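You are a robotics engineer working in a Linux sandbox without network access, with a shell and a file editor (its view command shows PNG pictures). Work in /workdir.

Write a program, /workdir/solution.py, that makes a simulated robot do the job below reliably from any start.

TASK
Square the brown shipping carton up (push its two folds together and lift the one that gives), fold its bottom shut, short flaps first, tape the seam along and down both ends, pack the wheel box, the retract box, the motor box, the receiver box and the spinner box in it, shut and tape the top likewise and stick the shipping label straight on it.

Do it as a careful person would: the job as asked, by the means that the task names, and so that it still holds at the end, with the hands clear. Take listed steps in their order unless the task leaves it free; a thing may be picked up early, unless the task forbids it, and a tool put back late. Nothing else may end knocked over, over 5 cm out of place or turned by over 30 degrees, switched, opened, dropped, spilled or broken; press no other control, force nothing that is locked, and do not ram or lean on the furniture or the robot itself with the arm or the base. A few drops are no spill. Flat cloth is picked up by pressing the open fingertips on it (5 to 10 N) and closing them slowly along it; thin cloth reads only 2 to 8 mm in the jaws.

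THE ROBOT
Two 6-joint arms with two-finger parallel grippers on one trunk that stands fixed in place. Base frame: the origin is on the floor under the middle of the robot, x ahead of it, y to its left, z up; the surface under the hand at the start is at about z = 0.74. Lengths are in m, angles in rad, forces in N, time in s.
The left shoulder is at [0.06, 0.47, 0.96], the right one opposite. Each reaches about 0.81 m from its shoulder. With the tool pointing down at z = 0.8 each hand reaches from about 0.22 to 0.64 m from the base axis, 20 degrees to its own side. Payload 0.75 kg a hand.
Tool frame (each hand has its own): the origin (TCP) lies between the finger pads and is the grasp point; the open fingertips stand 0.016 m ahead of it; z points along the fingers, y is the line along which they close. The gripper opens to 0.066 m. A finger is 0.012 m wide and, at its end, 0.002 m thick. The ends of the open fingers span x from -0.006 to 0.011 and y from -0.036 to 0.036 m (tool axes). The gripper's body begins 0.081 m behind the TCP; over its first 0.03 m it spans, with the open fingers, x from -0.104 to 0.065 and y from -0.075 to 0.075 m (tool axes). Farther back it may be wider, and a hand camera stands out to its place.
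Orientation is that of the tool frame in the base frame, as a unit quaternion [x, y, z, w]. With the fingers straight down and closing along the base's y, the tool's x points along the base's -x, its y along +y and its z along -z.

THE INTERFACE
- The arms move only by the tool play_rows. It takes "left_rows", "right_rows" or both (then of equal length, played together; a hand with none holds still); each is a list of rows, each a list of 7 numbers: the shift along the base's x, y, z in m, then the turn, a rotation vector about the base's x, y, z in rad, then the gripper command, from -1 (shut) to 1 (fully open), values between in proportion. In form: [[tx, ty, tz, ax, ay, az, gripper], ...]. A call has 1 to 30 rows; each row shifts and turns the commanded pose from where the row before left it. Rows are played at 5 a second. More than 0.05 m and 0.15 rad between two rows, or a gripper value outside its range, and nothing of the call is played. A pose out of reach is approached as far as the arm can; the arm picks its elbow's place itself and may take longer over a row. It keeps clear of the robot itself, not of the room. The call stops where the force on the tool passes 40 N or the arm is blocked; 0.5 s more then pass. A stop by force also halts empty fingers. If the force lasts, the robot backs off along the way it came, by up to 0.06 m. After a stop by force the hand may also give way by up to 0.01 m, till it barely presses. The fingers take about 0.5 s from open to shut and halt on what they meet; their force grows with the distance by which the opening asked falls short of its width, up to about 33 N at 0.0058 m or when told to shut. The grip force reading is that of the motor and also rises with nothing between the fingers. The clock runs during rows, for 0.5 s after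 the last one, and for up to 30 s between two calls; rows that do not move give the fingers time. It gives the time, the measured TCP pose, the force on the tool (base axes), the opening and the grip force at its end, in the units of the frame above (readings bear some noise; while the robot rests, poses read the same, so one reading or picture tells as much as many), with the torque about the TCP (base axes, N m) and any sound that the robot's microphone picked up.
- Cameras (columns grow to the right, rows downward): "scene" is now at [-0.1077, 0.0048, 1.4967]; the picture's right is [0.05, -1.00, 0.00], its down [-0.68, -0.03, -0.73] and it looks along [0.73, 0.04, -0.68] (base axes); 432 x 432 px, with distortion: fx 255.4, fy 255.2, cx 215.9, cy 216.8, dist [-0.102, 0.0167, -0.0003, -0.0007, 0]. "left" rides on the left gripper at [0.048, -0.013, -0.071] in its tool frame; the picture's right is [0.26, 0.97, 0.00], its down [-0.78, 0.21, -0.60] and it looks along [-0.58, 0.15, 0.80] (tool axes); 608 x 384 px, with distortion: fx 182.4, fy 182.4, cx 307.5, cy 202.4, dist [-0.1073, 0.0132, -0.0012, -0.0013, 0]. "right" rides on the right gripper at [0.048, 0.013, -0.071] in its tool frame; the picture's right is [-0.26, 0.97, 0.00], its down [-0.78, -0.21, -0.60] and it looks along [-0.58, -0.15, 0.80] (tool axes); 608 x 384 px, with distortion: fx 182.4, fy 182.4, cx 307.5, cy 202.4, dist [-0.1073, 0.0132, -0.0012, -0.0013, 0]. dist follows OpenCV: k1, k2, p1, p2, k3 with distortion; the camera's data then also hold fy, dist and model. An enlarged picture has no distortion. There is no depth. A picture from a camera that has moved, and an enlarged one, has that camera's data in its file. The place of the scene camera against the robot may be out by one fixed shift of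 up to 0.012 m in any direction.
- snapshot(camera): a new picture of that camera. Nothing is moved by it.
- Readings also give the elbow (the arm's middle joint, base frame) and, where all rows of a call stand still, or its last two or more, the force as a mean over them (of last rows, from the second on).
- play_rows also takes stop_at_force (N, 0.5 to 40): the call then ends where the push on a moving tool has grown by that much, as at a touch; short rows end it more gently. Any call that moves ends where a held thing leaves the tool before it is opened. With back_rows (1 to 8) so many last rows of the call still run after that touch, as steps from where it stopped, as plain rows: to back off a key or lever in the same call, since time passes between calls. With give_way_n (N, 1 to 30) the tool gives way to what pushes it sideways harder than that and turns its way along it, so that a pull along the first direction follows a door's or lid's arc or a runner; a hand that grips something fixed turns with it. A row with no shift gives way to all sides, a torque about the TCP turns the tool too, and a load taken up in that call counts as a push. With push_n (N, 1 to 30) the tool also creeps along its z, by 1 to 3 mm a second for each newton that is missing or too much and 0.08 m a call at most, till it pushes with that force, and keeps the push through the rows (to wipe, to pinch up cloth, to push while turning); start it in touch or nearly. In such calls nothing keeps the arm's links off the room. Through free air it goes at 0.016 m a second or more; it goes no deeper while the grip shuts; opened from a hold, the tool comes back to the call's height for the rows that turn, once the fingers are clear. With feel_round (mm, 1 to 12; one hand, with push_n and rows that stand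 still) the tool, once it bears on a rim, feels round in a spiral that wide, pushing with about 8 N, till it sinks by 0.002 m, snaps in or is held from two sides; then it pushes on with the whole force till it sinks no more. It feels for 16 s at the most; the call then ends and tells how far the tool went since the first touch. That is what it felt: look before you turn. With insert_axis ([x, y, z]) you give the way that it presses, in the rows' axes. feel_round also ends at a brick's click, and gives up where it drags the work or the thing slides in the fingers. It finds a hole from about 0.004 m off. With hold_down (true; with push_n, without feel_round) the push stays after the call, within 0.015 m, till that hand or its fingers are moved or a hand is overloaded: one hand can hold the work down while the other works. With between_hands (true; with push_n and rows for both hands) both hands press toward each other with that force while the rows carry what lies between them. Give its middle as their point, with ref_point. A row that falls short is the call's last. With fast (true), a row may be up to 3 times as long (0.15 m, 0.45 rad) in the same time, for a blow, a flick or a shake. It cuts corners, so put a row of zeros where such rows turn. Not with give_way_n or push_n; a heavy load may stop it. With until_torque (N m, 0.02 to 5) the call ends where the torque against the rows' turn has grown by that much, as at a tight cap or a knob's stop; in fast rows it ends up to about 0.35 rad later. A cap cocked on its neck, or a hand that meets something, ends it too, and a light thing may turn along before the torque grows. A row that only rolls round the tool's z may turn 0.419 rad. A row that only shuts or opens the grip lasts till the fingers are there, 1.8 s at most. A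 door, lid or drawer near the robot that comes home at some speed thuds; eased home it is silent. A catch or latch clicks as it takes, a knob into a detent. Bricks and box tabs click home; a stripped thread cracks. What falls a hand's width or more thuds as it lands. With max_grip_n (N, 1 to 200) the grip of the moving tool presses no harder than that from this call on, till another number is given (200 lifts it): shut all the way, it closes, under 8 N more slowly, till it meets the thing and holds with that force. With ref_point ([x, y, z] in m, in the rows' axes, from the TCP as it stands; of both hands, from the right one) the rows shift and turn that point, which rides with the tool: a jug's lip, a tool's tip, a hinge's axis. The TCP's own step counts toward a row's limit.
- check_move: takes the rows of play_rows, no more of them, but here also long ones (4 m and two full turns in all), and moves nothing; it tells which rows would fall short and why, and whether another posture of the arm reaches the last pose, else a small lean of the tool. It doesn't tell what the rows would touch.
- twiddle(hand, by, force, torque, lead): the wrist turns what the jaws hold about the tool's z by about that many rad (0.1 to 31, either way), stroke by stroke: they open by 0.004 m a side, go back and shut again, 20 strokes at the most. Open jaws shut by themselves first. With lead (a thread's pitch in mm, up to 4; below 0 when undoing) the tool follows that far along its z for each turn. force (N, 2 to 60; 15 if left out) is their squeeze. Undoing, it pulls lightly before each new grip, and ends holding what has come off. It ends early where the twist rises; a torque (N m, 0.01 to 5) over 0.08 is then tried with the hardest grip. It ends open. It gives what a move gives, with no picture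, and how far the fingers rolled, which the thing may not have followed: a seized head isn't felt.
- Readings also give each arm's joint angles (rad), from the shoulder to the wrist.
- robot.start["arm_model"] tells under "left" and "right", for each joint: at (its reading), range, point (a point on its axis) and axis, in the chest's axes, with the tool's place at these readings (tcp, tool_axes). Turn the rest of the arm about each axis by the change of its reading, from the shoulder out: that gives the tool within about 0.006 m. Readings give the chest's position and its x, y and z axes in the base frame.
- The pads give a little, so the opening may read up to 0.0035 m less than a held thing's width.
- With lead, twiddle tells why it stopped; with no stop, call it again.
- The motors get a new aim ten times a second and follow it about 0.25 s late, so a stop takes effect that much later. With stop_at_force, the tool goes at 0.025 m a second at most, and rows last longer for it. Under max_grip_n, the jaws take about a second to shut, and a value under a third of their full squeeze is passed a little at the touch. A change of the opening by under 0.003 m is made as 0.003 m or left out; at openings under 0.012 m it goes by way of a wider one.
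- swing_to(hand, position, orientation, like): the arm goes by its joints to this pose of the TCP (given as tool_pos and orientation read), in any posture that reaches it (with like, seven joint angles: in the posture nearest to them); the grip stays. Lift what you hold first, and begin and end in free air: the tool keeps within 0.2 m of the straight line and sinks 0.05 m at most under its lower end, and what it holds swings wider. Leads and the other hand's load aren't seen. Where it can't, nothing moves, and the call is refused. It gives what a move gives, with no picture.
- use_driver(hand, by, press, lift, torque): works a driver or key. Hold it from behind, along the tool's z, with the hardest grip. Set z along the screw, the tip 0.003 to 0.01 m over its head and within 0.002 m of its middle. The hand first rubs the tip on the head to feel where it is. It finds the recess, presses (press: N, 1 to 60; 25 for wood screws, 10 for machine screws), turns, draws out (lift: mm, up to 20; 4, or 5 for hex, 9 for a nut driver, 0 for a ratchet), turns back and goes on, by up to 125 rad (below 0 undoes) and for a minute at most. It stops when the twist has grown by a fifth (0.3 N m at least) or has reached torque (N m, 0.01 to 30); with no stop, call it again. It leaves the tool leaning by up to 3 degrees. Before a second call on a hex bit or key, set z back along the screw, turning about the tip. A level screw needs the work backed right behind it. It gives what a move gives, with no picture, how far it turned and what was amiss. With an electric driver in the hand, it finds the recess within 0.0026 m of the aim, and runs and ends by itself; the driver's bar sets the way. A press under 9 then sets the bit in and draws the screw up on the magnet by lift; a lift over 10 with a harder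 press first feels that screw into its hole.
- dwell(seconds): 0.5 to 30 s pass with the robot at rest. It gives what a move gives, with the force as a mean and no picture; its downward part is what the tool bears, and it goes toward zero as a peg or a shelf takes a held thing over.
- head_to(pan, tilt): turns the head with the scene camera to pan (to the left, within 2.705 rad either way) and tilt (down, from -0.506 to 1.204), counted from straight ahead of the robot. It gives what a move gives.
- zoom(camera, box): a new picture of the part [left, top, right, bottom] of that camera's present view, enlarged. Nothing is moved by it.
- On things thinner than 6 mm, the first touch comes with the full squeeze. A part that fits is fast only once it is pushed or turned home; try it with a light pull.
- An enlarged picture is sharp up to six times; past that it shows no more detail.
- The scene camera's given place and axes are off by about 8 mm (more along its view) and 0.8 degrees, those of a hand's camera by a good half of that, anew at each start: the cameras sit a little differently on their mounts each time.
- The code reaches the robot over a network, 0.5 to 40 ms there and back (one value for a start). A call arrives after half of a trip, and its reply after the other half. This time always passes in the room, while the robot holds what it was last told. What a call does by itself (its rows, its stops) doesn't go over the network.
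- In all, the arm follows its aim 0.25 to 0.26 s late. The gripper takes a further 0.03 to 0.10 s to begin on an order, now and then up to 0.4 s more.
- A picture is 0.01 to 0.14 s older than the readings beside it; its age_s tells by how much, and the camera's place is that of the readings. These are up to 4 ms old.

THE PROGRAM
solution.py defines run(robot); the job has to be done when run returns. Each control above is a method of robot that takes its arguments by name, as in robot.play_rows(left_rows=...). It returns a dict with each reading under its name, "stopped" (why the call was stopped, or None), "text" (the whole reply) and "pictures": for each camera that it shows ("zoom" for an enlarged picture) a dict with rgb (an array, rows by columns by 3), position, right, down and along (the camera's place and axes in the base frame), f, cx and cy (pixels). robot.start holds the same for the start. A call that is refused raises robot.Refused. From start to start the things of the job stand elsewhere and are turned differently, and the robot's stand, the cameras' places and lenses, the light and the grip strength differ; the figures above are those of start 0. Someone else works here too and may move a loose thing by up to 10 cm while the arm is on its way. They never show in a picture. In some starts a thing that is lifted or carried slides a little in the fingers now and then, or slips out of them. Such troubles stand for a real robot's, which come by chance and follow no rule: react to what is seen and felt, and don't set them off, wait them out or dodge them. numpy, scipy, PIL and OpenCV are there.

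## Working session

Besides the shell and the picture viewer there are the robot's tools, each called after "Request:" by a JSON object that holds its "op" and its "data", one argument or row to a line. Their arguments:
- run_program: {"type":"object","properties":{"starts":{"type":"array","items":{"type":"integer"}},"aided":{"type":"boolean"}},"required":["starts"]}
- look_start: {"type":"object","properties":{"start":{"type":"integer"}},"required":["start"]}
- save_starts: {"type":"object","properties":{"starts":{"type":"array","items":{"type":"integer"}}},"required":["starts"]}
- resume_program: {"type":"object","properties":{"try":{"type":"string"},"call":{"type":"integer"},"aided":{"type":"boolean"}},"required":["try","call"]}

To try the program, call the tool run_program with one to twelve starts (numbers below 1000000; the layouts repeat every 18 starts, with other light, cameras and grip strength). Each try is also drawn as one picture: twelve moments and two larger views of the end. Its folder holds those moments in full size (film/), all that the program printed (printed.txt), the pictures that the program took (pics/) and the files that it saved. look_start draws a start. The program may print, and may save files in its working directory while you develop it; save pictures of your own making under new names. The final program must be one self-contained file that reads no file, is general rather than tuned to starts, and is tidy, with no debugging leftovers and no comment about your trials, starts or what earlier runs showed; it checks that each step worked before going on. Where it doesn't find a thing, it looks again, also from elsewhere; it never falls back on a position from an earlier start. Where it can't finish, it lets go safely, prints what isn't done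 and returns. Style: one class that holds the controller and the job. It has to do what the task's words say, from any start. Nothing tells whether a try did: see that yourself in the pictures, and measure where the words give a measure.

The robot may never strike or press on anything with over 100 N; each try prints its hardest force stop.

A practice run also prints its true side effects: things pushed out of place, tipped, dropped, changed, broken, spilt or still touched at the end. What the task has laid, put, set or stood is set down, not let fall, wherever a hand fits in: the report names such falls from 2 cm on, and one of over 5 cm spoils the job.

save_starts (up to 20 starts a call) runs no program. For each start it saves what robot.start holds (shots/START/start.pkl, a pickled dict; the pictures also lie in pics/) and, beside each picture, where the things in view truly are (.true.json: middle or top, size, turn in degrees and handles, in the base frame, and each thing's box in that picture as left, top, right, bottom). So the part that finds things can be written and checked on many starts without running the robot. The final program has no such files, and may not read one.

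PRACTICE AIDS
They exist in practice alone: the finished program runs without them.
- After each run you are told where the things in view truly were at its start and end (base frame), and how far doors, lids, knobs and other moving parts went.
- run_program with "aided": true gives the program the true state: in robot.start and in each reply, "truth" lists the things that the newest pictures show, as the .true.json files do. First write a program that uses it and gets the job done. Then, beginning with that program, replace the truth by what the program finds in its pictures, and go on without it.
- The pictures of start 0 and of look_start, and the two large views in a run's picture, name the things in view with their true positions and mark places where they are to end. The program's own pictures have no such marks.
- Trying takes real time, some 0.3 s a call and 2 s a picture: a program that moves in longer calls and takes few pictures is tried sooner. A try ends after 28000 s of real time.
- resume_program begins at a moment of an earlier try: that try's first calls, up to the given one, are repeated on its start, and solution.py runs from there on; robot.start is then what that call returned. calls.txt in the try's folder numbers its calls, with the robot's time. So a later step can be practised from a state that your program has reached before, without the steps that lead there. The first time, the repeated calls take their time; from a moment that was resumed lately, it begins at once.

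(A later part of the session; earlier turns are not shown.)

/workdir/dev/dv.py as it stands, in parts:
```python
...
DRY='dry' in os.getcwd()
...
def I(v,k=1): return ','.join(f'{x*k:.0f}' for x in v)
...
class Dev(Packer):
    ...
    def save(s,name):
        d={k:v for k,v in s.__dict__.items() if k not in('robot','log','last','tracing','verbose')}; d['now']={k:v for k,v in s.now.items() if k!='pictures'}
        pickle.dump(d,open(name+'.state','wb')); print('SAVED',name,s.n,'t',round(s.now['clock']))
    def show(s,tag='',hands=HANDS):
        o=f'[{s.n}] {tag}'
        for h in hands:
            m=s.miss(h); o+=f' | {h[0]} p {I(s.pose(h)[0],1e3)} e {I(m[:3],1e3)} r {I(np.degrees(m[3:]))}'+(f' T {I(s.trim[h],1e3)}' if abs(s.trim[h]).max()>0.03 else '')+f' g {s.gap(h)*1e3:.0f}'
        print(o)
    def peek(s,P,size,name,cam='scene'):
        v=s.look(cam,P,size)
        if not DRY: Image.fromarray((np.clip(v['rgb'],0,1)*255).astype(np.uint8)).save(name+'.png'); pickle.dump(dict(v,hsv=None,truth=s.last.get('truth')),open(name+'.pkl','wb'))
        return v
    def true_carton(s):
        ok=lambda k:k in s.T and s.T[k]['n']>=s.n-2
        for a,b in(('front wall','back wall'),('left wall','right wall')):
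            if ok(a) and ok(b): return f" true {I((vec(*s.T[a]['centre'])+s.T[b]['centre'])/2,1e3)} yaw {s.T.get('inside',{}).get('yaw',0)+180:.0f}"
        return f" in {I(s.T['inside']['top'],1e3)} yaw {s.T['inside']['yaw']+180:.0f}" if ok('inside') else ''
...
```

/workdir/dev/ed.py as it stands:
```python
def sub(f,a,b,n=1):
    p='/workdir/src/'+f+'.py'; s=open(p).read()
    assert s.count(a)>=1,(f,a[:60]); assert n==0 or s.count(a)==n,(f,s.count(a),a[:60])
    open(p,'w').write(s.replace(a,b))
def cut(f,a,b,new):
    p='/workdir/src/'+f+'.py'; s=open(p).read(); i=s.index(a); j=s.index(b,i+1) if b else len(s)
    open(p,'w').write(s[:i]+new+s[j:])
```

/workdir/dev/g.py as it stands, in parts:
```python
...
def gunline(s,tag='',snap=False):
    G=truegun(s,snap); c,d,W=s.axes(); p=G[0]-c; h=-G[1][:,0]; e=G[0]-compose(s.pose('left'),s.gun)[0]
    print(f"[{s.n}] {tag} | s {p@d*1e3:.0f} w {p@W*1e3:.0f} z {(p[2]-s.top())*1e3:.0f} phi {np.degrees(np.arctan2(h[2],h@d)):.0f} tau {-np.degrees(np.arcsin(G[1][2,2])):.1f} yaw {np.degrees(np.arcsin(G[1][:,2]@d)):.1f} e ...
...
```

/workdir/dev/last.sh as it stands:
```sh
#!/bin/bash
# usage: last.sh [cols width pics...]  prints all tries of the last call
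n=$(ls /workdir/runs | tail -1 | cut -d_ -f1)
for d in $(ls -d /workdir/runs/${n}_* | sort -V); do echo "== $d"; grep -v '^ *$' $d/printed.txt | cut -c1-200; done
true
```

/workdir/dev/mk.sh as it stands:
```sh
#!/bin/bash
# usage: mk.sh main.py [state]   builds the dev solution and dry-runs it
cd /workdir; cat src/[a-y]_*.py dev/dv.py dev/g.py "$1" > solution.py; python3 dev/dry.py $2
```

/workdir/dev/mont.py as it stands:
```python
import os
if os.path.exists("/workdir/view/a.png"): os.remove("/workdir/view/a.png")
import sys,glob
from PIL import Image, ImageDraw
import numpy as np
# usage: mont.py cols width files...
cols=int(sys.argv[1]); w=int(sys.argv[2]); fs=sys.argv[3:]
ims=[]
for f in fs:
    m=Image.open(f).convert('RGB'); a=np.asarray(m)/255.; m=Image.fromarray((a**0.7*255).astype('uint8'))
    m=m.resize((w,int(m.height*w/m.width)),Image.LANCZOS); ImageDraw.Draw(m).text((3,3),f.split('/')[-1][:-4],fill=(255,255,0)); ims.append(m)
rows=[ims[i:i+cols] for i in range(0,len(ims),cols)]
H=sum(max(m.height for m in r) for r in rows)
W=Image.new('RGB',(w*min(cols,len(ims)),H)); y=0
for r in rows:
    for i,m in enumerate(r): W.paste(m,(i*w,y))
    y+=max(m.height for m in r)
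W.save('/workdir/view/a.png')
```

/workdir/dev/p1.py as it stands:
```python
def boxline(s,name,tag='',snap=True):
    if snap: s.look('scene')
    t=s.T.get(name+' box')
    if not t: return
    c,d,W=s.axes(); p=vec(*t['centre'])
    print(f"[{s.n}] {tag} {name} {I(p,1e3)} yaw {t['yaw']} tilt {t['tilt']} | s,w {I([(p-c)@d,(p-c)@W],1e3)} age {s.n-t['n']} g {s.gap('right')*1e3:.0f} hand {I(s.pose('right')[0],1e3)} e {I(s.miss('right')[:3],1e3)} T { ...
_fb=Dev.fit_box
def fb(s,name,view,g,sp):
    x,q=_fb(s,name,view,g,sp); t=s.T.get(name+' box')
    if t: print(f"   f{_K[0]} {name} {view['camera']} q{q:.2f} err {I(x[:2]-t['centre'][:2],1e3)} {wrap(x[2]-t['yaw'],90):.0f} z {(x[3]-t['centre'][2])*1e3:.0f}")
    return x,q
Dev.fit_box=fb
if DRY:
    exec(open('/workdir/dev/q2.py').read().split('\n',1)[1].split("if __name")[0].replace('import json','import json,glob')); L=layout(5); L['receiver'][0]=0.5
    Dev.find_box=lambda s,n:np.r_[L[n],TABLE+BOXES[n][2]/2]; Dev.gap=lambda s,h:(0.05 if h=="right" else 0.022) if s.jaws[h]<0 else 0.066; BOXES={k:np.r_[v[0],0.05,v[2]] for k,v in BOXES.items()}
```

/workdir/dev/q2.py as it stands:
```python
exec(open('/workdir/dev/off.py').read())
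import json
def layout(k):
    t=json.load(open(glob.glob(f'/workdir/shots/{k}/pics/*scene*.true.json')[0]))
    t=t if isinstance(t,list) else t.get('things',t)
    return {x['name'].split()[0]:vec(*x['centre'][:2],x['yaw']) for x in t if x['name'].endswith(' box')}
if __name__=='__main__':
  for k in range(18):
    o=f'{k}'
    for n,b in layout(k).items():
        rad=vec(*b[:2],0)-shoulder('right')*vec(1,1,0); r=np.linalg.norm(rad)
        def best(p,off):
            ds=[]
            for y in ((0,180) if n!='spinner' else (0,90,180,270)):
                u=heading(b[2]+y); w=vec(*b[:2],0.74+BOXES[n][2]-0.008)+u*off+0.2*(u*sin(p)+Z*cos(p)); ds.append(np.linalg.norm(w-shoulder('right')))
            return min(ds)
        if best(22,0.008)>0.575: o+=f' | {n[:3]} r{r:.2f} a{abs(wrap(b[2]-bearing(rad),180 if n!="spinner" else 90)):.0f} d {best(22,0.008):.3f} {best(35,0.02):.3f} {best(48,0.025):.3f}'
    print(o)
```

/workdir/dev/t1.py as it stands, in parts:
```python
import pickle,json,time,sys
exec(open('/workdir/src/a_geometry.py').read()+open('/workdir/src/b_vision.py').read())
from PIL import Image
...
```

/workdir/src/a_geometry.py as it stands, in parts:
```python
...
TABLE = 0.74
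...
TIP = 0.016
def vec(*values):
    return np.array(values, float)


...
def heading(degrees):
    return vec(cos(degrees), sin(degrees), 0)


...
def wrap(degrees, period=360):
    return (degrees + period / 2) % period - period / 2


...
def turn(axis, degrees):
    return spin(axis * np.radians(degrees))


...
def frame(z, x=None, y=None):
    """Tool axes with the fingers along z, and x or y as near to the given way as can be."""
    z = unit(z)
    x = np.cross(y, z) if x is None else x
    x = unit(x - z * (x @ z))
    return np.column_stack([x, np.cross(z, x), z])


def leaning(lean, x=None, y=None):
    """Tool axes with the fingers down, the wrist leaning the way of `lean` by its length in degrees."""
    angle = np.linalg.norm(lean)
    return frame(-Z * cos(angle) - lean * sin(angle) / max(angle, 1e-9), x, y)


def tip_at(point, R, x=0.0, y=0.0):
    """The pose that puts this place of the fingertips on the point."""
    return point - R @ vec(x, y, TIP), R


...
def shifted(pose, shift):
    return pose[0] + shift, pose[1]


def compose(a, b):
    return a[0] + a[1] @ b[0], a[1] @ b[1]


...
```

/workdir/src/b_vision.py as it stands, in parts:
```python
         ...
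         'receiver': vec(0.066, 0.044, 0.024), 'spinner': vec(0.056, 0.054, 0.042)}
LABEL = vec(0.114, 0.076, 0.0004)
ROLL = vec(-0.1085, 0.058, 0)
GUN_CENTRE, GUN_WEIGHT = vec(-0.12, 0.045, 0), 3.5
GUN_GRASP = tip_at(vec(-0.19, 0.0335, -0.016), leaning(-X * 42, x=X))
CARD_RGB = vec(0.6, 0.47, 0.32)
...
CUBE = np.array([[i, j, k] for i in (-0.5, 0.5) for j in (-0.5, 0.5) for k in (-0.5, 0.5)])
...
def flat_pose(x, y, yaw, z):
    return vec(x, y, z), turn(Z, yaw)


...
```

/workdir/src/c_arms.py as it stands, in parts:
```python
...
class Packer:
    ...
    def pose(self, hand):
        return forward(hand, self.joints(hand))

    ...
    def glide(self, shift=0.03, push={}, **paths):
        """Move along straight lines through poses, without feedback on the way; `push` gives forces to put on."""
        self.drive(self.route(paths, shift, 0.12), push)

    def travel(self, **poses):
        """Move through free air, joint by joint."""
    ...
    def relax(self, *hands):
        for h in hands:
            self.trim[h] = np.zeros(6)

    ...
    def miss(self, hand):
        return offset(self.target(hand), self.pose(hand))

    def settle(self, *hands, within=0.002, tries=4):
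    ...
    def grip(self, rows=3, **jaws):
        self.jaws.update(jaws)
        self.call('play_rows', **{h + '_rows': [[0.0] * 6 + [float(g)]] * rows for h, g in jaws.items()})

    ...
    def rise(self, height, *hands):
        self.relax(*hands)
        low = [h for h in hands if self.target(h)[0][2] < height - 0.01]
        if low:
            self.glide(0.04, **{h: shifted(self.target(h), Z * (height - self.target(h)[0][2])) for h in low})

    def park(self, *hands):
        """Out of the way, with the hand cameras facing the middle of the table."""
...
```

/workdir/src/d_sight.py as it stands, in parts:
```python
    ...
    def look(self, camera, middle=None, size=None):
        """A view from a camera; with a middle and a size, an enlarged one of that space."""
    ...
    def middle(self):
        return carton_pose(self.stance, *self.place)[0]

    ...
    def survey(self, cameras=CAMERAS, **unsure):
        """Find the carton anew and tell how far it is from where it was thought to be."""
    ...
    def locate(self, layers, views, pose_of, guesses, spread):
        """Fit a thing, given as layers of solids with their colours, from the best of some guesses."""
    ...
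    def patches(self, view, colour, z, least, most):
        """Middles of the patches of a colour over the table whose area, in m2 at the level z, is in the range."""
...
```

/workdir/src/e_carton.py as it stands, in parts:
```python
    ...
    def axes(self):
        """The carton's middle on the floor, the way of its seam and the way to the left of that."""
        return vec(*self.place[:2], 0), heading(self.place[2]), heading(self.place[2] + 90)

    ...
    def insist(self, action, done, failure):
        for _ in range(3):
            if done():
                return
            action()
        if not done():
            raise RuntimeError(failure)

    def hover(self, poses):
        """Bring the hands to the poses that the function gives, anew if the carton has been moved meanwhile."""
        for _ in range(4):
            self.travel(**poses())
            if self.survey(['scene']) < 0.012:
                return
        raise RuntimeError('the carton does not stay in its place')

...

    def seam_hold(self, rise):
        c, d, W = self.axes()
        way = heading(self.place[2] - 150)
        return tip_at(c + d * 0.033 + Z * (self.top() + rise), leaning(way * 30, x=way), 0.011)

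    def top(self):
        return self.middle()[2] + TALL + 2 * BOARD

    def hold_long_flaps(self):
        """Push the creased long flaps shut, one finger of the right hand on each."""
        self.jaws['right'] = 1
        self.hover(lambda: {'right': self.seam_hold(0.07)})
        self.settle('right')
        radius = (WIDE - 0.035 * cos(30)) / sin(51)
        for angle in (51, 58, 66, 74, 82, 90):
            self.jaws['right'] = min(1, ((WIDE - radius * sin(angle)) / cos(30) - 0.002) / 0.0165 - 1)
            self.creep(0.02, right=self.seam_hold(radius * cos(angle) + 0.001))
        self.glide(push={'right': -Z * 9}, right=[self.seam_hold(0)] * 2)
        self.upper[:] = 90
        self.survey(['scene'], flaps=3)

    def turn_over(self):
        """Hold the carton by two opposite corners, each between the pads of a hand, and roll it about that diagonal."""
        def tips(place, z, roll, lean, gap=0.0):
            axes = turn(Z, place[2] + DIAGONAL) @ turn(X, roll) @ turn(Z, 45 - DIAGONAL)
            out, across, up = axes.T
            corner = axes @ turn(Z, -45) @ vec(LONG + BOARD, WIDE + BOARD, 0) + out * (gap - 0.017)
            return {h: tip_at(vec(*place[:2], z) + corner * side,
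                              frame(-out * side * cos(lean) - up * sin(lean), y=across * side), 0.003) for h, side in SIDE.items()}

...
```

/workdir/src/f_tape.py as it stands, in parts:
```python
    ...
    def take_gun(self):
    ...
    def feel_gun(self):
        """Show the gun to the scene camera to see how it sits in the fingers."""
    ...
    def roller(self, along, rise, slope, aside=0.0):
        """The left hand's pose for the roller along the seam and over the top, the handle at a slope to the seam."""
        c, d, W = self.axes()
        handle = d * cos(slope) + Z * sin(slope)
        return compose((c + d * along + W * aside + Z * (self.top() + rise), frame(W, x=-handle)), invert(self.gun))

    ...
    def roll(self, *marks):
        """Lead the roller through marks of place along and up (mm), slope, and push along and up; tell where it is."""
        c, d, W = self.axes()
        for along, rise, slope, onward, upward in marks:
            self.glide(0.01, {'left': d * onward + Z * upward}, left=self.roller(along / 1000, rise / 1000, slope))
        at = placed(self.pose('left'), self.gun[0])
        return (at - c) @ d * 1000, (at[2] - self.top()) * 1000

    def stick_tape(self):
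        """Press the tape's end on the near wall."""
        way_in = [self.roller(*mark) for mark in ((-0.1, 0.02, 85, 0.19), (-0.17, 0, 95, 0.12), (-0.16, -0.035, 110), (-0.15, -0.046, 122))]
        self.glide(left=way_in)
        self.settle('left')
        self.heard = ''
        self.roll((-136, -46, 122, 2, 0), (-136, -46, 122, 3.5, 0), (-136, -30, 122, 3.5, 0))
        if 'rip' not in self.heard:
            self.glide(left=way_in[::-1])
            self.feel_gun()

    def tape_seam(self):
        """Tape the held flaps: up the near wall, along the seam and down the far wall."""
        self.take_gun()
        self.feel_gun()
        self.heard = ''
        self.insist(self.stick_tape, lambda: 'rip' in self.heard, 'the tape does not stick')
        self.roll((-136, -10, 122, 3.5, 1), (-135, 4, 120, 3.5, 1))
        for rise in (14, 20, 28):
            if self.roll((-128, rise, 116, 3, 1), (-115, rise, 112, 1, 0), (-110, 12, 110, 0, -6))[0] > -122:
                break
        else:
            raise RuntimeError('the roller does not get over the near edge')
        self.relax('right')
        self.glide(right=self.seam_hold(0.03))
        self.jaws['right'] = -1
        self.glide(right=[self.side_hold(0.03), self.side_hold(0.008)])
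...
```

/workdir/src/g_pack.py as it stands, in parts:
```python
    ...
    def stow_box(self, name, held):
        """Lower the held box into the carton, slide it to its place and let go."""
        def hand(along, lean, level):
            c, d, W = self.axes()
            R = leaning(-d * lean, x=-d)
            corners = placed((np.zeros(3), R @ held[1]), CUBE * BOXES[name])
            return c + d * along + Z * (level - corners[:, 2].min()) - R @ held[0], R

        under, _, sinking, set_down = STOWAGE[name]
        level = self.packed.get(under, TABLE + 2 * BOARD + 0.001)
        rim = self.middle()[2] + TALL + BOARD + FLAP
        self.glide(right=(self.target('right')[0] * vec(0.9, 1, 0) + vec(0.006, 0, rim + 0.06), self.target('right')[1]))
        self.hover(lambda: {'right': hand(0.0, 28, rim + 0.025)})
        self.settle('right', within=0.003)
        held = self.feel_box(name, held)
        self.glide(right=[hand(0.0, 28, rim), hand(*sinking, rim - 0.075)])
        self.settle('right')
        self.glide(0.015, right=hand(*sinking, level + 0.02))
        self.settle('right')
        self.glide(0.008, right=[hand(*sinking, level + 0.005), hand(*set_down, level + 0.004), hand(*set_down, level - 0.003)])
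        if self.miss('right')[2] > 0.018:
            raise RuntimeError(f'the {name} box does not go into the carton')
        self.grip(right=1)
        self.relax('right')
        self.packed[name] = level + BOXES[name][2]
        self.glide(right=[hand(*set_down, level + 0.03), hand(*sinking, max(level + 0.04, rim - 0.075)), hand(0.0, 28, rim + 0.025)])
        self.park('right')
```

```bash
cd /workdir; python3 - <<'E'
exec(open('/workdir/dev/ed.py').read())
cut('e_carton','    def seam_hold','    def top(','''    def seam_hold(self, rise, lean=30, askew=30):
        c, d, W = self.axes()
        way = heading(self.place[2] - 180 + askew)
        return tip_at(c + d * 0.033 + Z * (self.top() + rise), leaning(way * lean, x=way), 0.011)

''')
cut('e_carton','    def hold_long_flaps','    def turn_over','''    def hold_long_flaps(self):
        """Push the creased long flaps shut, one finger of the right hand on each, leaning so far that the tips slide."""
        self.jaws['right'] = 1
        for _ in range(3):
            self.hover(lambda: {'right': self.seam_hold(0.08, 42, 10)})
            self.settle('right')
            self.glide(0.01, right=self.seam_hold(0.04, 42, 10))
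            self.glide(0.01, {'right': -Z * 7}, right=self.seam_hold(0.02, 42, 10))
            self.glide(0.01, {'right': -Z * 14}, right=[self.seam_hold(0, 42, 10)] * 2 + [self.seam_hold(0)] * 2)
            if self.miss('right')[2] < 0.008:
                self.upper[:] = 90
                self.survey(['scene'], flaps=3)
                return
            self.rise(self.top() + 0.08, 'right')
            self.park('right')
            self.survey(flaps=10)
        raise RuntimeError('the long flaps do not shut')

''')
E
cat dev/p1.py - > dev/m7.py <<'E'
def main(robot,S):
    s=Dev(robot,'065_start5/folded'); S.append(s)
    s.tracing='top flap'; s.hold_long_flaps(); s.tracing=''; s.save('held')
    s.take_gun(); s.feel_gun(); gunline(s,'felt',True); s.save('felt'); s.verbose=True
    s.glide(left=[s.roller(*mark) for mark in ((-0.1, 0.02, 85, 0.19), (-0.17, 0, 95, 0.12), (-0.16, -0.025, 102), (-0.15, -0.044, 104))]); s.settle('left'); s.show('in',['left']); s.heard=''
    for phi in (104,108,112):
        s.roll((-136,-44,phi,2,0),(-136,-44,phi,3.5,0),(-136,-32,phi,3.5,0)); print(I(s.now['left_contact_force']),s.heard)
        if 'rip' in s.heard: break
        s.roll((-150,-32,phi,0,0),(-150,-44,phi,0,0))
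    s.save('stuck')
E
dev/mk.sh dev/m7.py 065_start5/folded
```

```text
DRY 689 left q [ 0.62  0.29  2.41 -1.84  0.35 -0.78] [ 0.58  0.19  2.34 -1.02  0.29 -1.65]
dry ok 708
```

Request:
{"op": "resume_program", "data": {
  "try": "065_start5",
  "call": 675,
  "aided": true
}}

```text
start 5: the program ran to its end; ended at 758 s after 71 calls; force stops 0; side effects: spares carton back top is still touched; spares carton front top is still touched; tape gun is still touched; picture: runs/066_start5/film.png
truly, at the start (base frame, m): wheel box middle [0.549, -0.226, 0.755], turned 5.0 degrees; brown shipping carton inside top [0.39, 0.105, 0.828], turned -90.0 degrees; retract box middle [0.455, -0.412, 0.756], turned -5.0 degrees; motor box middle [0.296, -0.28, 0.76], turned 18.0 degrees; receiver box middle [0.636, -0.187, 0.752], turned 76.0 degrees; spinner box middle [0.356, -0.363, 0.761], turned -173.0 degrees; shipping label middle [0.52, 0.465, 0.815], turned -90.0 degrees; brown shipping carton left wall middle [0.435, 0.14, 0.749], turned to 2.0 degrees (shut 90.0, open 0.0); brown shipping carton left bottom flap middle [0.345, 0.14, 0.749], turned to 0.0 degrees (shut 90.0, open 0.0); brown shipping carton front bottom flap middle [0.341, 0.105, 0.742], turned to 0.0 degrees (shut 90.0, open 0.0); brown shipping carton left top flap middle [0.525, 0.14, 0.749], turned to 0.0 degrees (shut 90.0, open 0.0); red tape gun middle [0.454, 0.33, 0.769], turned 0.0 degrees; brown shipping carton back bottom flap middle [0.341, -0.065, 0.752], turned to 0.0 degrees (shut 90.0, open 0.0); brown shipping carton back wall middle [0.435, -0.065, 0.752], turned to 178.0 degrees (shut 90.0, open 0.0); brown shipping carton back top flap middle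 [0.529, -0.065, 0.752], turned to 0.0 degrees (shut 90.0, open 0.0); label feeder middle [0.546, 0.465, 0.777], turned -90.0 degrees
truly, at the end (base frame, m): brown shipping carton middle [0.42, -0.012, 0.792], turned -143.0 degrees; spinner box middle [0.372, 0.055, 0.808], turned -145.0 degrees; shipping label middle [0.52, 0.465, 0.815], turned -90.0 degrees; brown shipping carton left top flap middle [0.432, 0.102, 0.843], turned to 90.0 degrees (shut 90.0, open 0.0); brown shipping carton front top flap middle [0.396, 0.021, 0.845], turned to 90.3 degrees (shut 90.0, open 0.0); brown shipping carton back top flap middle [0.342, 0.09, 0.848], turned to 90.3 degrees (shut 90.0, open 0.0); red tape gun middle [0.165, -0.089, 0.929], turned 27.0 degrees; brown shipping carton right top flap middle [0.306, 0.009, 0.843], turned to 90.0 degrees (shut 90.0, open 0.0); brown shipping carton left wall middle [0.465, 0.13, 0.796], turned to 89.4 degrees (shut 90.0, open 0.0); brown shipping carton back wall middle [0.315, 0.126, 0.799], turned to 90.6 degrees (shut 90.0, open 0.0); brown shipping carton right wall middle [0.27, -0.016, 0.796], turned to 89.4 degrees (shut 90.0, open 0.0); carton leaflet middle [0.824, 0.01, 0.873], turned -90.0 degrees; label feeder middle [0.546, 0.465, 0.777], turned -90.0 degrees
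truly, parts that move: brown shipping carton left wall turns from 90 (shut) to 0 (open) degrees: 2 at the start, 2 to 89.6 on the way, 89.4 at the end; brown shipping carton left bottom flap turns from 90 (shut) to 0 (open) degrees: 0 at the start, 0 to 89.6 on the way, 89.6 at the end; brown shipping carton front bottom flap turns from 90 (shut) to 0 (open) degrees: 0 at the start, 0 to 87.2 on the way, 87.2 at the end; brown shipping carton left top flap turns from 90 (shut) to 0 (open) degrees: 0 at the start, -1.1 to 93.8 on the way, 90 at the end; brown shipping carton back bottom flap turns from 90 (shut) to 0 (open) degrees: 0 at the start, 0 to 87.2 on the way, 87.2 at the end; brown shipping carton back wall turns from 90 (shut) to 0 (open) degrees: 178 at the start, 90.4 to 178 on the way, 90.6 at the end; brown shipping carton back top flap turns from 90 (shut) to 0 (open) degrees: 0 at the start, -21.4 to 90.3 on the way, 90.3 at the end; brown shipping carton right top flap turns from 90 (shut) to 0 (open) degrees: 0.6 at the start, 0.6 to 169.7 on the way, 90 at the end
```

```bash
cd /workdir; dev/last.sh | cut -c1-170 | sed 's/kbf=8. fbf=8. lbf=9. //' | head -60
```

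```text
== /workdir/runs/066_start5
[676]  | r p 387,80,936 e -5,2,-13 r -1,1,1 g 66
   : ktf=46 ftf=52 ltf=88 lw=90 rtf=89 true 369,58,797 yaw 39
   [678] f1 see1 q0.85 367,62,37,91 u 53,88,48,91: kbf=87 ktf=46 fbf=87 ftf=52 lbf=90 ltf=88 lw=90 rbf=90 rtf=89 true 369,58,797 yaw 39
[679]  | r p 393,78,938 e 2,-0,-11 r -0,0,-0 g 66
   : ktf=46 ftf=52 ltf=88 lw=90 rtf=89 true 369,58,797 yaw 39
[681]  | r p 393,78,947 e 1,1,-2 r 0,-0,-0 g 66
   : ktf=46 ftf=52 ltf=88 lw=90 rtf=89 true 369,58,797 yaw 39
[683]  | r p 392,78,949 e 1,0,-0 r 0,-0,0 g 66
   : ktf=46 ftf=52 ltf=88 lw=90 rtf=89 true 369,58,797 yaw 39
[685]  | r p 395,78,914 e 3,-1,5 r 0,-0,-0 g 66
   : ktf=48 ftf=52 ltf=88 lw=90 rtf=89 true 369,58,797 yaw 39
[687]  | r p 389,77,884 e -3,-3,-5 r -1,1,-0 g 66
   : ktf=71 ftf=68 ltf=89 lw=90 rtf=89 true 369,58,797 yaw 39
[689]  | r p 394,76,862 e -0,-7,-6 r -1,3,-2 g 66
   : ktf=90 ftf=90 ltf=90 lw=90 rtf=90 true 368,57,796 yaw 39
   [691] f2 see1 q0.96 368,61,37,91 u 91,90,89,90: kbf=87 ktf=90 fbf=87 ftf=90 lbf=90 ltf=90 lw=90 rbf=90 rtf=90 true 368,57,796 yaw 39
SAVED held 691 t 714
[711] felt | s 81 w 157 z 88 phi 47 tau 8.0 yaw -5.9 err 5,-3,4 g 22
SAVED felt 711 t 736
[716] in | l p 181,-77,996 e 0,-1,1 r -0,-0,0 g 22
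[718] -136,-44,104,2,0 | s -138 w 1 z -38 phi 103 tau 0.9 yaw -0.1 err -0,1,5 g 22
[720] -136,-44,104,4,0 | s -139 w 3 z -42 phi 102 tau 1.1 yaw -2.4 err -6,3,1 g 22
[722] -136,-32,104,4,0 | s -139 w 2 z -33 phi 101 tau 1.1 yaw -0.0 err -9,-3,1 g 22
-3,-6,-10 
[724] -150,-32,104,0,0 | s -156 w -2 z -24 phi 102 tau 2.1 yaw 1.2 err -3,-2,4 g 22
[726] -150,-44,104,0,0 | s -158 w -5 z -37 phi 101 tau 2.2 yaw 2.2 err -3,-2,2 g 22
[728] -136,-44,108,2,0 | s -139 w 0 z -39 phi 106 tau 1.9 yaw 0.0 err -5,-2,1 g 22
[730] -136,-44,108,4,0 | s -139 w -0 z -40 phi 106 tau 1.9 yaw 0.0 err -6,-3,1 g 22
[732] -136,-32,108,4,0 | s -138 w 2 z -33 phi 105 tau 1.3 yaw -0.7 err -8,-2,-1 g 22
-3,-5,-10 
[734] -150,-32,108,0,0 | s -159 w -0 z -28 phi 105 tau 2.1 yaw 1.3 err -5,-2,1 g 22
[736] -150,-44,108,0,0 | s -157 w -5 z -38 phi 105 tau 2.0 yaw 2.5 err -4,-3,0 g 22
[738] -136,-44,112,2,0 | s -138 w -1 z -37 phi 110 tau 2.3 yaw -0.3 err -4,-2,0 g 22
[740] -136,-44,112,4,0 | s -139 w -1 z -38 phi 109 tau 2.1 yaw -0.1 err -5,-2,-0 g 22
[742] -136,-32,112,4,0 | s -138 w 1 z -30 phi 109 tau 1.7 yaw -0.3 err -7,-2,-1 g 22
-2,-1,-9 
[744] -150,-32,112,0,0 | s -160 w -2 z -30 phi 109 tau 1.9 yaw 2.3 err -6,-3,-1 g 22
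[746] -150,-44,112,0,0 | s -158 w -8 z -37 phi 109 tau 2.9 yaw 1.5 err -5,-3,-1 g 22
SAVED stuck 746 t 758
```

```bash
cd /workdir; for f in runs/0{2,3,4,5}*/printed.txt; do if grep -q "rip" $f; then echo "== $f"; grep -m1 -B3 -A1 "rip" $f | cut -c1-130; fi; done | head -70
```

```text
== runs/031_start5/printed.txt
[222] above | l p 279,-41,1165 e 1,-1,-1 r 0,0,0 W -2,5,10 F -2,5,-5 g 21.8
     gun off [ 3. -2. -1.] yaw -100.0 -150 tilt 92
SAVED above 223
  <224 play_rows> heard: rip
[224] ('down', 0.006) | l p 277,-42,1149 e -1,-2,7 r -1,-0,-0 W -2,5,10 F 4,-11,7 g 21.8
== runs/036_start5/printed.txt
pre | s -151 w -1 z -44 phi 125 tau -0.1 yaw 0.0 pitch 55 | e [-1. -0. -5.] w 0 g 0.0218
-0.125 | s -139 w -1 z -47 phi 124 tau -0.0 yaw 2.0 pitch 55 | e [-11.  -3.  -3.] w -20 g 0.0218
  <227 play_rows> heard: rip
-0.11 | s -138 w 2 z -52 phi 122 tau 1.0 yaw 1.4 pitch 56 | e [-23.  -5.  -4.] w -35 g 0.022
== runs/044_start5/printed.txt
[193] (-0.112, -0.04, 115) | s -139 w -1 z -44 phi 112 tau 0.2 yaw 0.7 err -6,-4,5 g 22
[195] (-0.112, -0.01, 115) | s -138 w -1 z -10 phi 111 tau 1.0 yaw 0.5 err -6,-4,4 g 22
[197] (-0.122, 0.0, 110) | s -139 w -3 z -3 phi 107 tau 0.1 yaw -0.2 err -7,-3,4 g 22
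  <198 play_rows> heard: rip
[199] (-0.1, 0.002, 95) | s -133 w -3 z 2 phi 90 tau -0.0 yaw 1.3 err -7,-4,6 g 22
== runs/045_start5/printed.txt
[195] (-0.136, -0.048, 112, 2, 0) | s -137 w 3 z -59 phi 112 tau -2.1 yaw 0.1 err -1,-3,7 g 22
[197] (-0.136, -0.048, 112, 4, 0) | s -138 w 3 z -62 phi 110 tau -3.0 yaw 1.1 err -7,-4,4 g 22
[199] (-0.136, -0.048, 112, 6, 0) | s -140 w 0 z -69 phi 106 tau -2.9 yaw 1.0 err -20,-5,-5 g 23
  <200 play_rows> heard: rip
[201] (-0.136, -0.01, 112, 6, 1) | s -138 w -3 z -24 phi 107 tau -2.8 yaw 1.3 err -19,-6,-4 g 23
== runs/047_start5/printed.txt
[191] pre | s -150 w -0 z -36 phi 121 tau 1.1 yaw 0.4 err -1,0,4 g 22
[191]  | l p 157,-125,1045 e 0,1,3 r -0,-0,-0 T 3,-36,20,-16,2,26 g 22
SAVED pre 191 t 219
  <192 play_rows> heard: rip
[193] (-0.136, -0.042, 122, 2, 0) | s -137 w 3 z -36 phi 121 tau 2.0 yaw -1.3 err -2,1,4 g 22
== runs/048_start5/printed.txt
[225] (0.138, 0.002, 42, 0, -2) | s 137 w -6 z 9 phi 42 tau 1.0 yaw -2.9 err 3,-9,4 g 22
[227] (0.138, -0.014, 38, -1, 0) | s 130 w -6 z 2 phi 37 tau 0.1 yaw -3.4 err 3,-9,5 g 22
[229] (0.136, -0.022, 35, -3.5, 0) | s 132 w -6 z -0 phi 34 tau -0.1 yaw -4.3 err 5,-10,2 g 22
  <230 play_rows> heard: rip
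[231] (0.136, -0.035, 35, -3.5, 0) | s 134 w -9 z -30 phi 38 tau 0.1 yaw -3.7 err 13,-12,-6 g 23
== runs/049_start5/printed.txt
[190] -136,-46,122,2,0 | s -139 w -0 z -42 phi 121 tau 1.1 yaw 1.3 err -1,-3,5 g 22
  <191 play_rows> heard: rip
[192] -136,-46,122,4,0 | s -138 w 2 z -45 phi 120 tau 1.0 yaw 0.3 err -5,-2,2 g 22
== runs/050_start5/printed.txt
[225] 137,2,32,0,-3 | s 140 w -7 z 3 phi 33 tau -0.1 yaw -3.4 err 3,-10,3 g 22
[227] 137,-14,26,-2,-1 | s 129 w -7 z 2 phi 25 tau -1.0 yaw -3.2 err 3,-9,4 g 22
[229] 136,-24,25,-4,0 | s 131 w -7 z 1 phi 21 tau -3.0 yaw -4.9 err 4,-8,3 g 22
  <230 play_rows> heard: rip
[231] 136,-50,25,-4,0 | s 131 w -4 z -2 phi 14 tau -6.0 yaw -6.3 err -3,-6,19 g 23
== runs/051_start5/printed.txt
[223] 125,12,42,0,-5 | s 131 w -4 z 10 phi 43 tau 0.9 yaw -2.5 err 4,-10,4 g 22
[225] 142,2,32,1,-2 | s 151 w -7 z 6 phi 33 tau -0.0 yaw -4.0 err 3,-9,5 g 22
[227] 142,-16,26,0,0 | s 141 w -7 z -5 phi 25 tau -1.0 yaw -3.5 err 3,-7,3 g 22
  <228 play_rows> heard: rip / stopped in row 1 (left hand): the force on the tool passed its limit at 40 N (the readings are from
^^^^^^^^^^^^^^^^^^^^^^^^^^^^^^^^^^^^^^^^^^^^^
== runs/052_start5/printed.txt
[223] 125,12,48,0,-5 | s 130 w -3 z 12 phi 49 tau 1.1 yaw -2.6 err 1,-10,5 g 22
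[225] 142,2,42,1,-2 | s 151 w -6 z 6 phi 43 tau 1.0 yaw -3.9 err 3,-10,4 g 22
[227] 142,-18,34,0,0 | s 141 w -7 z -4 phi 33 tau 0.0 yaw -3.7 err 3,-9,4 g 22
  <228 play_rows> heard: rip
[229] 136,-20,30,-3,0 | s 135 w -7 z -16 phi 33 tau -1.1 yaw -3.9 err 11,-11,-5 g 22
```

```bash
cd /workdir; cat dev/p1.py - > dev/m7.py <<'E'
def main(robot,S):
    s=Dev(robot,'066_start5/stuck'); S.append(s); s.verbose=True; s.heard=''
    s.peek(vec(0.8,0.01,0.85),0.3,'leaf')
    for F in (4.5,5.5,6.5,7.5):
        s.roll((-136,-44,113,3,0),(-136,-44,113,F,0),(-136,-44,113,F,0)); print(I(s.now['left_contact_force']),s.heard)
        if 'rip' in s.heard: break
    s.roll((-136,-30,113,F,0)); s.save('stuck'); s.peek(s.middle()-s.axes()[1]*0.12,0.25,'wall')
E
dev/mk.sh dev/m7.py 066_start5/stuck
```

```text
dry ok 756
```

Request:
{"op": "resume_program", "data": {
  "try": "066_start5",
  "call": 746,
  "aided": true
}}

```text
start 5: the program ran to its end; ended at 761 s after 10 calls; force stops 0; side effects: spares carton back top is still touched; spares carton front top is still touched; tape gun is still touched; picture: runs/067_start5/film.png
truly, at the start (base frame, m): wheel box middle [0.549, -0.226, 0.755], turned 5.0 degrees; brown shipping carton inside top [0.39, 0.105, 0.828], turned -90.0 degrees; retract box middle [0.455, -0.412, 0.756], turned -5.0 degrees; motor box middle [0.296, -0.28, 0.76], turned 18.0 degrees; receiver box middle [0.636, -0.187, 0.752], turned 76.0 degrees; spinner box middle [0.356, -0.363, 0.761], turned -173.0 degrees; shipping label middle [0.52, 0.465, 0.815], turned -90.0 degrees; brown shipping carton left wall middle [0.435, 0.14, 0.749], turned to 2.0 degrees (shut 90.0, open 0.0); brown shipping carton left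 bottom flap middle [0.345, 0.14, 0.749], turned to 0.0 degrees (shut 90.0, open 0.0); brown shipping carton front bottom flap middle [0.341, 0.105, 0.742], turned to 0.0 degrees (shut 90.0, open 0.0); brown shipping carton left top flap middle [0.525, 0.14, 0.749], turned to 0.0 degrees (shut 90.0, open 0.0); red tape gun middle [0.454, 0.33, 0.769], turned 0.0 degrees; brown shipping carton back bottom flap middle [0.341, -0.065, 0.752], turned to 0.0 degrees (shut 90.0, open 0.0); brown shipping carton back wall middle [0.435, -0.065, 0.752], turned to 178.0 degrees (shut 90.0, open 0.0); brown shipping carton back top flap middle [0.529, -0.065, 0.752], turned to 0.0 degrees (shut 90.0, open 0.0); label feeder middle [0.546, 0.465, 0.777], turned -90.0 degrees
truly, at the end (base frame, m): brown shipping carton middle [0.42, -0.012, 0.792], turned -143.0 degrees; spinner box middle [0.372, 0.055, 0.808], turned -145.0 degrees; shipping label middle [0.52, 0.465, 0.815], turned -90.0 degrees; brown shipping carton left top flap middle [0.432, 0.103, 0.843], turned to 90.0 degrees (shut 90.0, open 0.0); brown shipping carton front top flap middle [0.396, 0.021, 0.844], turned to 90.3 degrees (shut 90.0, open 0.0); brown shipping carton back top flap middle [0.342, 0.09, 0.848], turned to 90.3 degrees (shut 90.0, open 0.0); red tape gun middle [0.181, -0.075, 0.932], turned 33.0 degrees; brown shipping carton right top flap middle [0.306, 0.009, 0.843], turned to 90.0 degrees (shut 90.0, open 0.0); brown shipping carton left wall middle [0.465, 0.13, 0.796], turned to 89.4 degrees (shut 90.0, open 0.0); brown shipping carton back wall middle [0.315, 0.126, 0.799], turned to 90.6 degrees (shut 90.0, open 0.0); brown shipping carton right wall middle [0.27, -0.016, 0.796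], turned to 89.4 degrees (shut 90.0, open 0.0); carton leaflet middle [0.824, 0.01, 0.873], turned -90.0 degrees; label feeder middle [0.546, 0.465, 0.777], turned -90.0 degrees
truly, parts that move: brown shipping carton left wall turns from 90 (shut) to 0 (open) degrees: 2 at the start, 2 to 89.5 on the way, 89.4 at the end; brown shipping carton left bottom flap turns from 90 (shut) to 0 (open) degrees: 0 at the start, 0 to 89.6 on the way, 89.6 at the end; brown shipping carton front bottom flap turns from 90 (shut) to 0 (open) degrees: 0 at the start, 0 to 0 on the way, 0 at the end; brown shipping carton left top flap turns from 90 (shut) to 0 (open) degrees: 0 at the start, 0 to 90 on the way, 90 at the end; brown shipping carton back bottom flap turns from 90 (shut) to 0 (open) degrees: 0 at the start, 0 to 0 on the way, 0 at the end; brown shipping carton back wall turns from 90 (shut) to 0 (open) degrees: 178 at the start, 90.5 to 178 on the way, 90.6 at the end; brown shipping carton back top flap turns from 90 (shut) to 0 (open) degrees: 0 at the start, 0 to 90.3 on the way, 90.3 at the end; brown shipping carton front top flap turns from 90 (shut) to 0 (open) degrees: 52.1 at the start, 52 to 90.3 on the way, 90.3 at the end
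```

```bash
cd /workdir; dev/last.sh | cut -c1-170 | head -40;  r=$(ls -d runs/* | tail -1); python3 dev/mont.py 2 650 $r/leaf.png $r/wall.png
```

```text
== /workdir/runs/067_start5
  <748 play_rows> heard: rip
[749] -136,-44,113,3,0 | s -140 w -2 z -37 phi 110 tau 1.8 yaw -0.2 err -6,1,-1 g 22
[751] -136,-44,113,4,0 | s -139 w -1 z -39 phi 110 tau 1.9 yaw -0.6 err -10,0,-3 g 22
[753] -136,-44,113,4,0 | s -138 w -2 z -38 phi 110 tau 2.1 yaw -0.8 err -8,-0,-2 g 22
-4,4,-1 heard: rip
[755] -136,-30,113,4,0 | s -139 w 0 z -36 phi 108 tau 1.2 yaw 0.3 err -13,-5,-6 g 22
SAVED stuck 755 t 761
```

View /workdir/view/a.png

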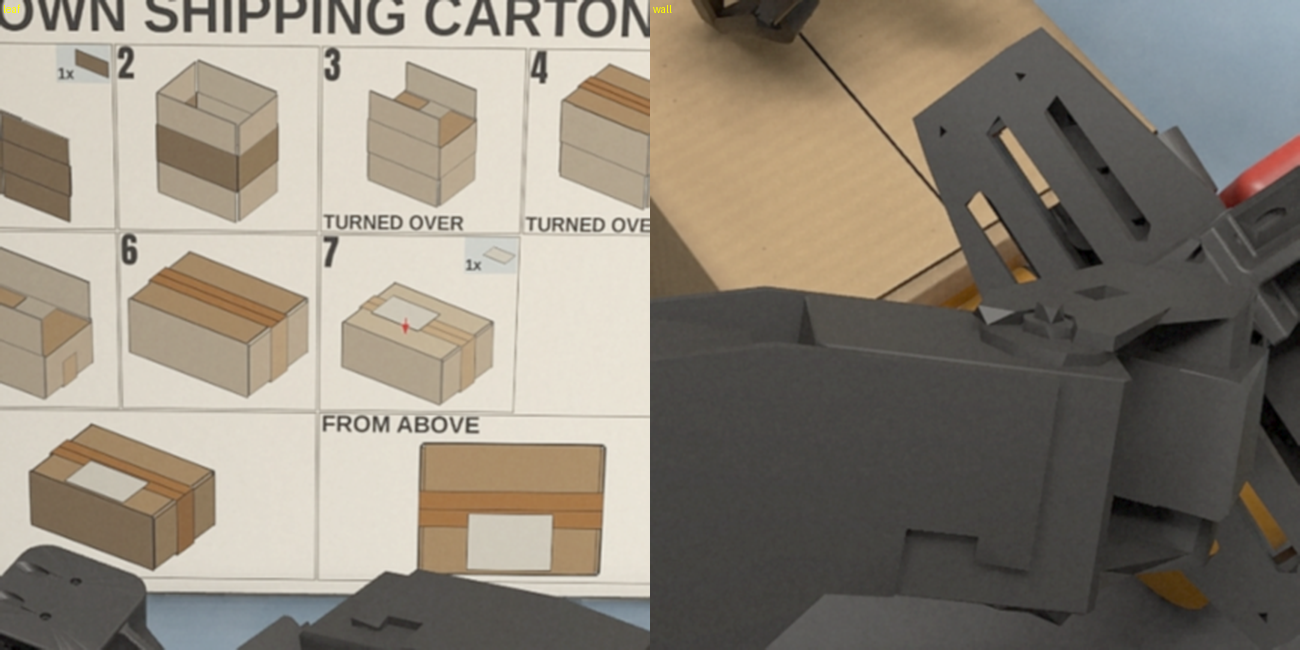

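```bash
cd /workdir; grep -l "label" dev/e*.py dev/f*.py dev/t*.py | head; python3 - <<'E'
exec(open('/workdir/dev/ed.py').read())
cut('f_tape','    def stick_tape','        self.relax(\'right\')\n        self.glide(right=self.seam_hold','''    def stick_tape(self):
        """Press the tape's end on the near wall, harder and harder till it is heard to take."""
        way_in = [self.roller(*mark) for mark in ((-0.1, 0.02, 85, 0.19), (-0.17, 0, 95, 0.12), (-0.16, -0.025, 104), (-0.15, -0.044, 111))]
        self.glide(left=way_in)
        self.settle('left', tries=2)
        self.heard = ''
        for force in (3, 4.5, 6):
            self.roll((-136, -44, 112, force, 0))
            if 'rip' in self.heard:
                return
        self.glide(left=way_in[::-1])
        self.feel_gun()

    def tape_seam(self):
        """Tape the held flaps: up the near wall, along the seam and down the far wall."""
        self.take_gun()
        self.feel_gun()
        self.heard = ''
        self.insist(self.stick_tape, lambda: 'rip' in self.heard, 'the tape does not stick')
        self.roll((-136, -30, 112, 4, 1), (-136, -10, 112, 4, 1), (-135, 4, 112, 3.5, 1))
        for rise in (14, 20, 28):
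            if self.roll((-128, rise, 111, 3, 1), (-115, rise, 109, 1, 0), (-110, 12, 107, 0, -6))[0] > -122:
                break
        else:
            raise RuntimeError('the roller does not get over the near edge')
''')
sub('b_vision',"LABEL = vec(0.114, 0.076, 0.0004)\n","LABEL = vec(0.114, 0.076, 0.0004)\nLABEL_LEVEL = TABLE + 0.075\nLABEL_GRASP = tip_at(X * (0.014 - LABEL[0] / 2), turn(Z, -30) @ frame(X, y=Z))\n")
E
cat > src/h_label.py <<'E'

    # The label

    def fit_label(self, views, guesses, spread):
        return self.locate([(CUBE[None] * LABEL, ['label'])], views, lambda x: flat_pose(*x), guesses, spread)

    def find_label(self):
        """The label's pose on its feeder, x away from the robot."""
        area = LABEL[:2].prod()
        for camera in ('scene', 'left'):
            found = [(None, 0)]
            for x, y in self.patches(self.look(camera), 'label', LABEL_LEVEL, 0.4 * area, 1.8 * area):
                view = self.look(camera, vec(x, y, LABEL_LEVEL), 0.22)
                guesses = [vec(x, y, yaw, LABEL_LEVEL) for yaw in range(0, 180, 30)]
                found.append(self.fit_label([view], guesses, vec(0.015, 0.015, 12, 0.0001)))
            place, quality = max(found, key=lambda pair: pair[1])
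            if quality > 0.6:
                return flat_pose(*place[:2], wrap(place[2], 180), place[3])
        raise RuntimeError('the label is not found')

    def take_label(self):
        """Pinch the end of the label that stands out from the feeder and draw it off."""
        def hand(back, rise=0.0):
            p, R = compose(lay, LABEL_GRASP)
            return tip_at(p + R @ Z * TIP - R @ Z * back + Z * rise, turn(R @ X, 12) @ R)

        lay = self.find_label()
        self.jaws['left'] = -0.2
        self.travel(left=hand(0.045, 0.12))
        self.glide(left=hand(0.045))
        self.settle('left')
        self.glide(0.01, left=hand(0))
        self.settle('left')
        self.grip(5, left=-1)
        self.glide(0.01, left=[shifted(hand(0), -lay[1] @ X * back + Z * rise) for back, rise in ((0.1, 0.005), (0.11, 0.04))])
        self.rise(1.0, 'left')

    def label_pose(self, along, rise, slope):
        """The left hand's pose for the held edge of the label over the left flap, the label sloping down."""
        c, d, W = self.axes()
        edge = c + d * along + W * 0.045 + Z * (self.top() + rise), turn(Z, self.place[2]) @ turn(Y, slope)
        return compose(edge, shifted(LABEL_GRASP, X * LABEL[0] / 2))
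E
cat dev/p1.py - > dev/m7.py <<'E'
if DRY: Dev.find_label=lambda s:flat_pose(0.52,0.465,0,0.815)
def labline(s,tag=''):
    s.look('scene'); t=s.T.get('shipping label'); c,d,W=s.axes()
    if t: p=vec(*t['centre'])-c; print(f"[{s.n}] {tag} label s,w,z {I([p@d,p@W,p[2]-s.top()],1e3)} yaw {wrap(t['yaw']+90-s.place[2],180):.0f} tilt {t['tilt']} size {t['size']} ft {t.get('foot_top_z')} age {s.n-t['n']} e {I(s.miss('left')[:3],1e3)}")
def main(robot,S):
    s=Dev(robot,'066_start5/held'); S.append(s); s.verbose=True
    s.tape_seam(); s.survey(flaps=2); s.save('taped'); s.peek(s.middle(),0.4,'taped')
    s.take_label(); s.show('label',['left']); s.save('label'); s.peek(s.pose('left')[0],0.3,'l0'); s.peek(None,None,'l1','left')
    s.travel(left=s.label_pose(-0.04,0.1,15)); s.settle('left'); labline(s); s.save('over'); s.peek(s.middle()+Z*0.1,0.35,'l2'); s.peek(s.middle()+Z*0.1,0.35,'l3','right'); s.peek(None,None,'l4','left')
E
dev/mk.sh dev/m7.py 066_start5/held
```

```text
dev/f9.py
DRY 695 left q [ 0.62  0.29  2.41 -1.84  0.35 -0.78] [ 0.58  0.19  2.34 -1.02  0.29 -1.65]
DRY 750 left q [ 0.58  0.18  2.34 -0.98  0.3  -1.69] [ 0.62  0.26  2.41 -1.76  0.34 -0.86]
dry ok 774
```

Request:
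{"op": "resume_program", "data": {
  "try": "066_start5",
  "call": 691,
  "aided": true
}}

```text
start 5: the program ran to its end; ended at 846 s after 110 calls; force stops 0; side effects: ship label is still touched; picture: runs/068_start5/film.png
truly, at the start (base frame, m): wheel box middle [0.549, -0.226, 0.755], turned 5.0 degrees; brown shipping carton inside top [0.39, 0.105, 0.828], turned -90.0 degrees; retract box middle [0.455, -0.412, 0.756], turned -5.0 degrees; motor box middle [0.296, -0.28, 0.76], turned 18.0 degrees; receiver box middle [0.636, -0.187, 0.752], turned 76.0 degrees; spinner box middle [0.356, -0.363, 0.761], turned -173.0 degrees; shipping label middle [0.52, 0.465, 0.815], turned -90.0 degrees; brown shipping carton left wall middle [0.435, 0.14, 0.749], turned to 2.0 degrees (shut 90.0, open 0.0); brown shipping carton left bottom flap middle [0.345, 0.14, 0.749], turned to 0.0 degrees (shut 90.0, open 0.0); brown shipping carton front bottom flap middle [0.341, 0.105, 0.742], turned to 0.0 degrees (shut 90.0, open 0.0); brown shipping carton left top flap middle [0.525, 0.14, 0.749], turned to 0.0 degrees (shut 90.0, open 0.0); red tape gun middle [0.454, 0.33, 0.769], turned 0.0 degrees; brown shipping carton back bottom flap middle [0.341, -0.065, 0.752], turned to 0.0 degrees (shut 90.0, open 0.0); brown shipping carton back wall middle [0.435, -0.065, 0.752], turned to 178.0 degrees (shut 90.0, open 0.0); brown shipping carton back top flap middle [0.529, -0.065, 0.752], turned to 0.0 degrees (shut 90.0, open 0.0); label feeder middle [0.546, 0.465, 0.777], turned -90.0 degrees
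truly, at the end (base frame, m): brown shipping carton middle [0.42, -0.01, 0.792], turned -143.0 degrees; shipping label middle [0.351, 0.1, 0.925], turned -52.0 degrees; brown shipping carton back top flap middle [0.341, 0.091, 0.848], turned to 90.1 degrees (shut 90.0, open 0.0); brown shipping carton right top flap middle [0.305, 0.01, 0.843], turned to 89.9 degrees (shut 90.0, open 0.0); brown shipping carton front top flap middle [0.395, 0.023, 0.845], turned to 90.2 degrees (shut 90.0, open 0.0); brown shipping carton back wall middle [0.314, 0.127, 0.799], turned to 90.6 degrees (shut 90.0, open 0.0); brown shipping carton right wall middle [0.27, -0.015, 0.796], turned to 89.4 degrees (shut 90.0, open 0.0); red tape gun middle [0.46, 0.333, 0.769], turned 2.0 degrees
truly, parts that move: brown shipping carton left wall turns from 90 (shut) to 0 (open) degrees: 2 at the start, 2 to 89.5 on the way, 89.4 at the end; brown shipping carton left bottom flap turns from 90 (shut) to 0 (open) degrees: 0 at the start, 0 to 89.6 on the way, 89.6 at the end; brown shipping carton front bottom flap turns from 90 (shut) to 0 (open) degrees: 0 at the start, 0 to 0 on the way, 0 at the end; brown shipping carton left top flap turns from 90 (shut) to 0 (open) degrees: 0 at the start, 0 to 90 on the way, 89.9 at the end; brown shipping carton back bottom flap turns from 90 (shut) to 0 (open) degrees: 0 at the start, 0 to 87.7 on the way, 87.7 at the end; brown shipping carton back wall turns from 90 (shut) to 0 (open) degrees: 178 at the start, 90.5 to 178 on the way, 90.6 at the end; brown shipping carton back top flap turns from 90 (shut) to 0 (open) degrees: 0 at the start, 0 to 90.3 on the way, 90.1 at the end; brown shipping carton front top flap turns from 90 (shut) to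 0 (open) degrees: 52.1 at the start, 52 to 90.3 on the way, 90.2 at the end
```

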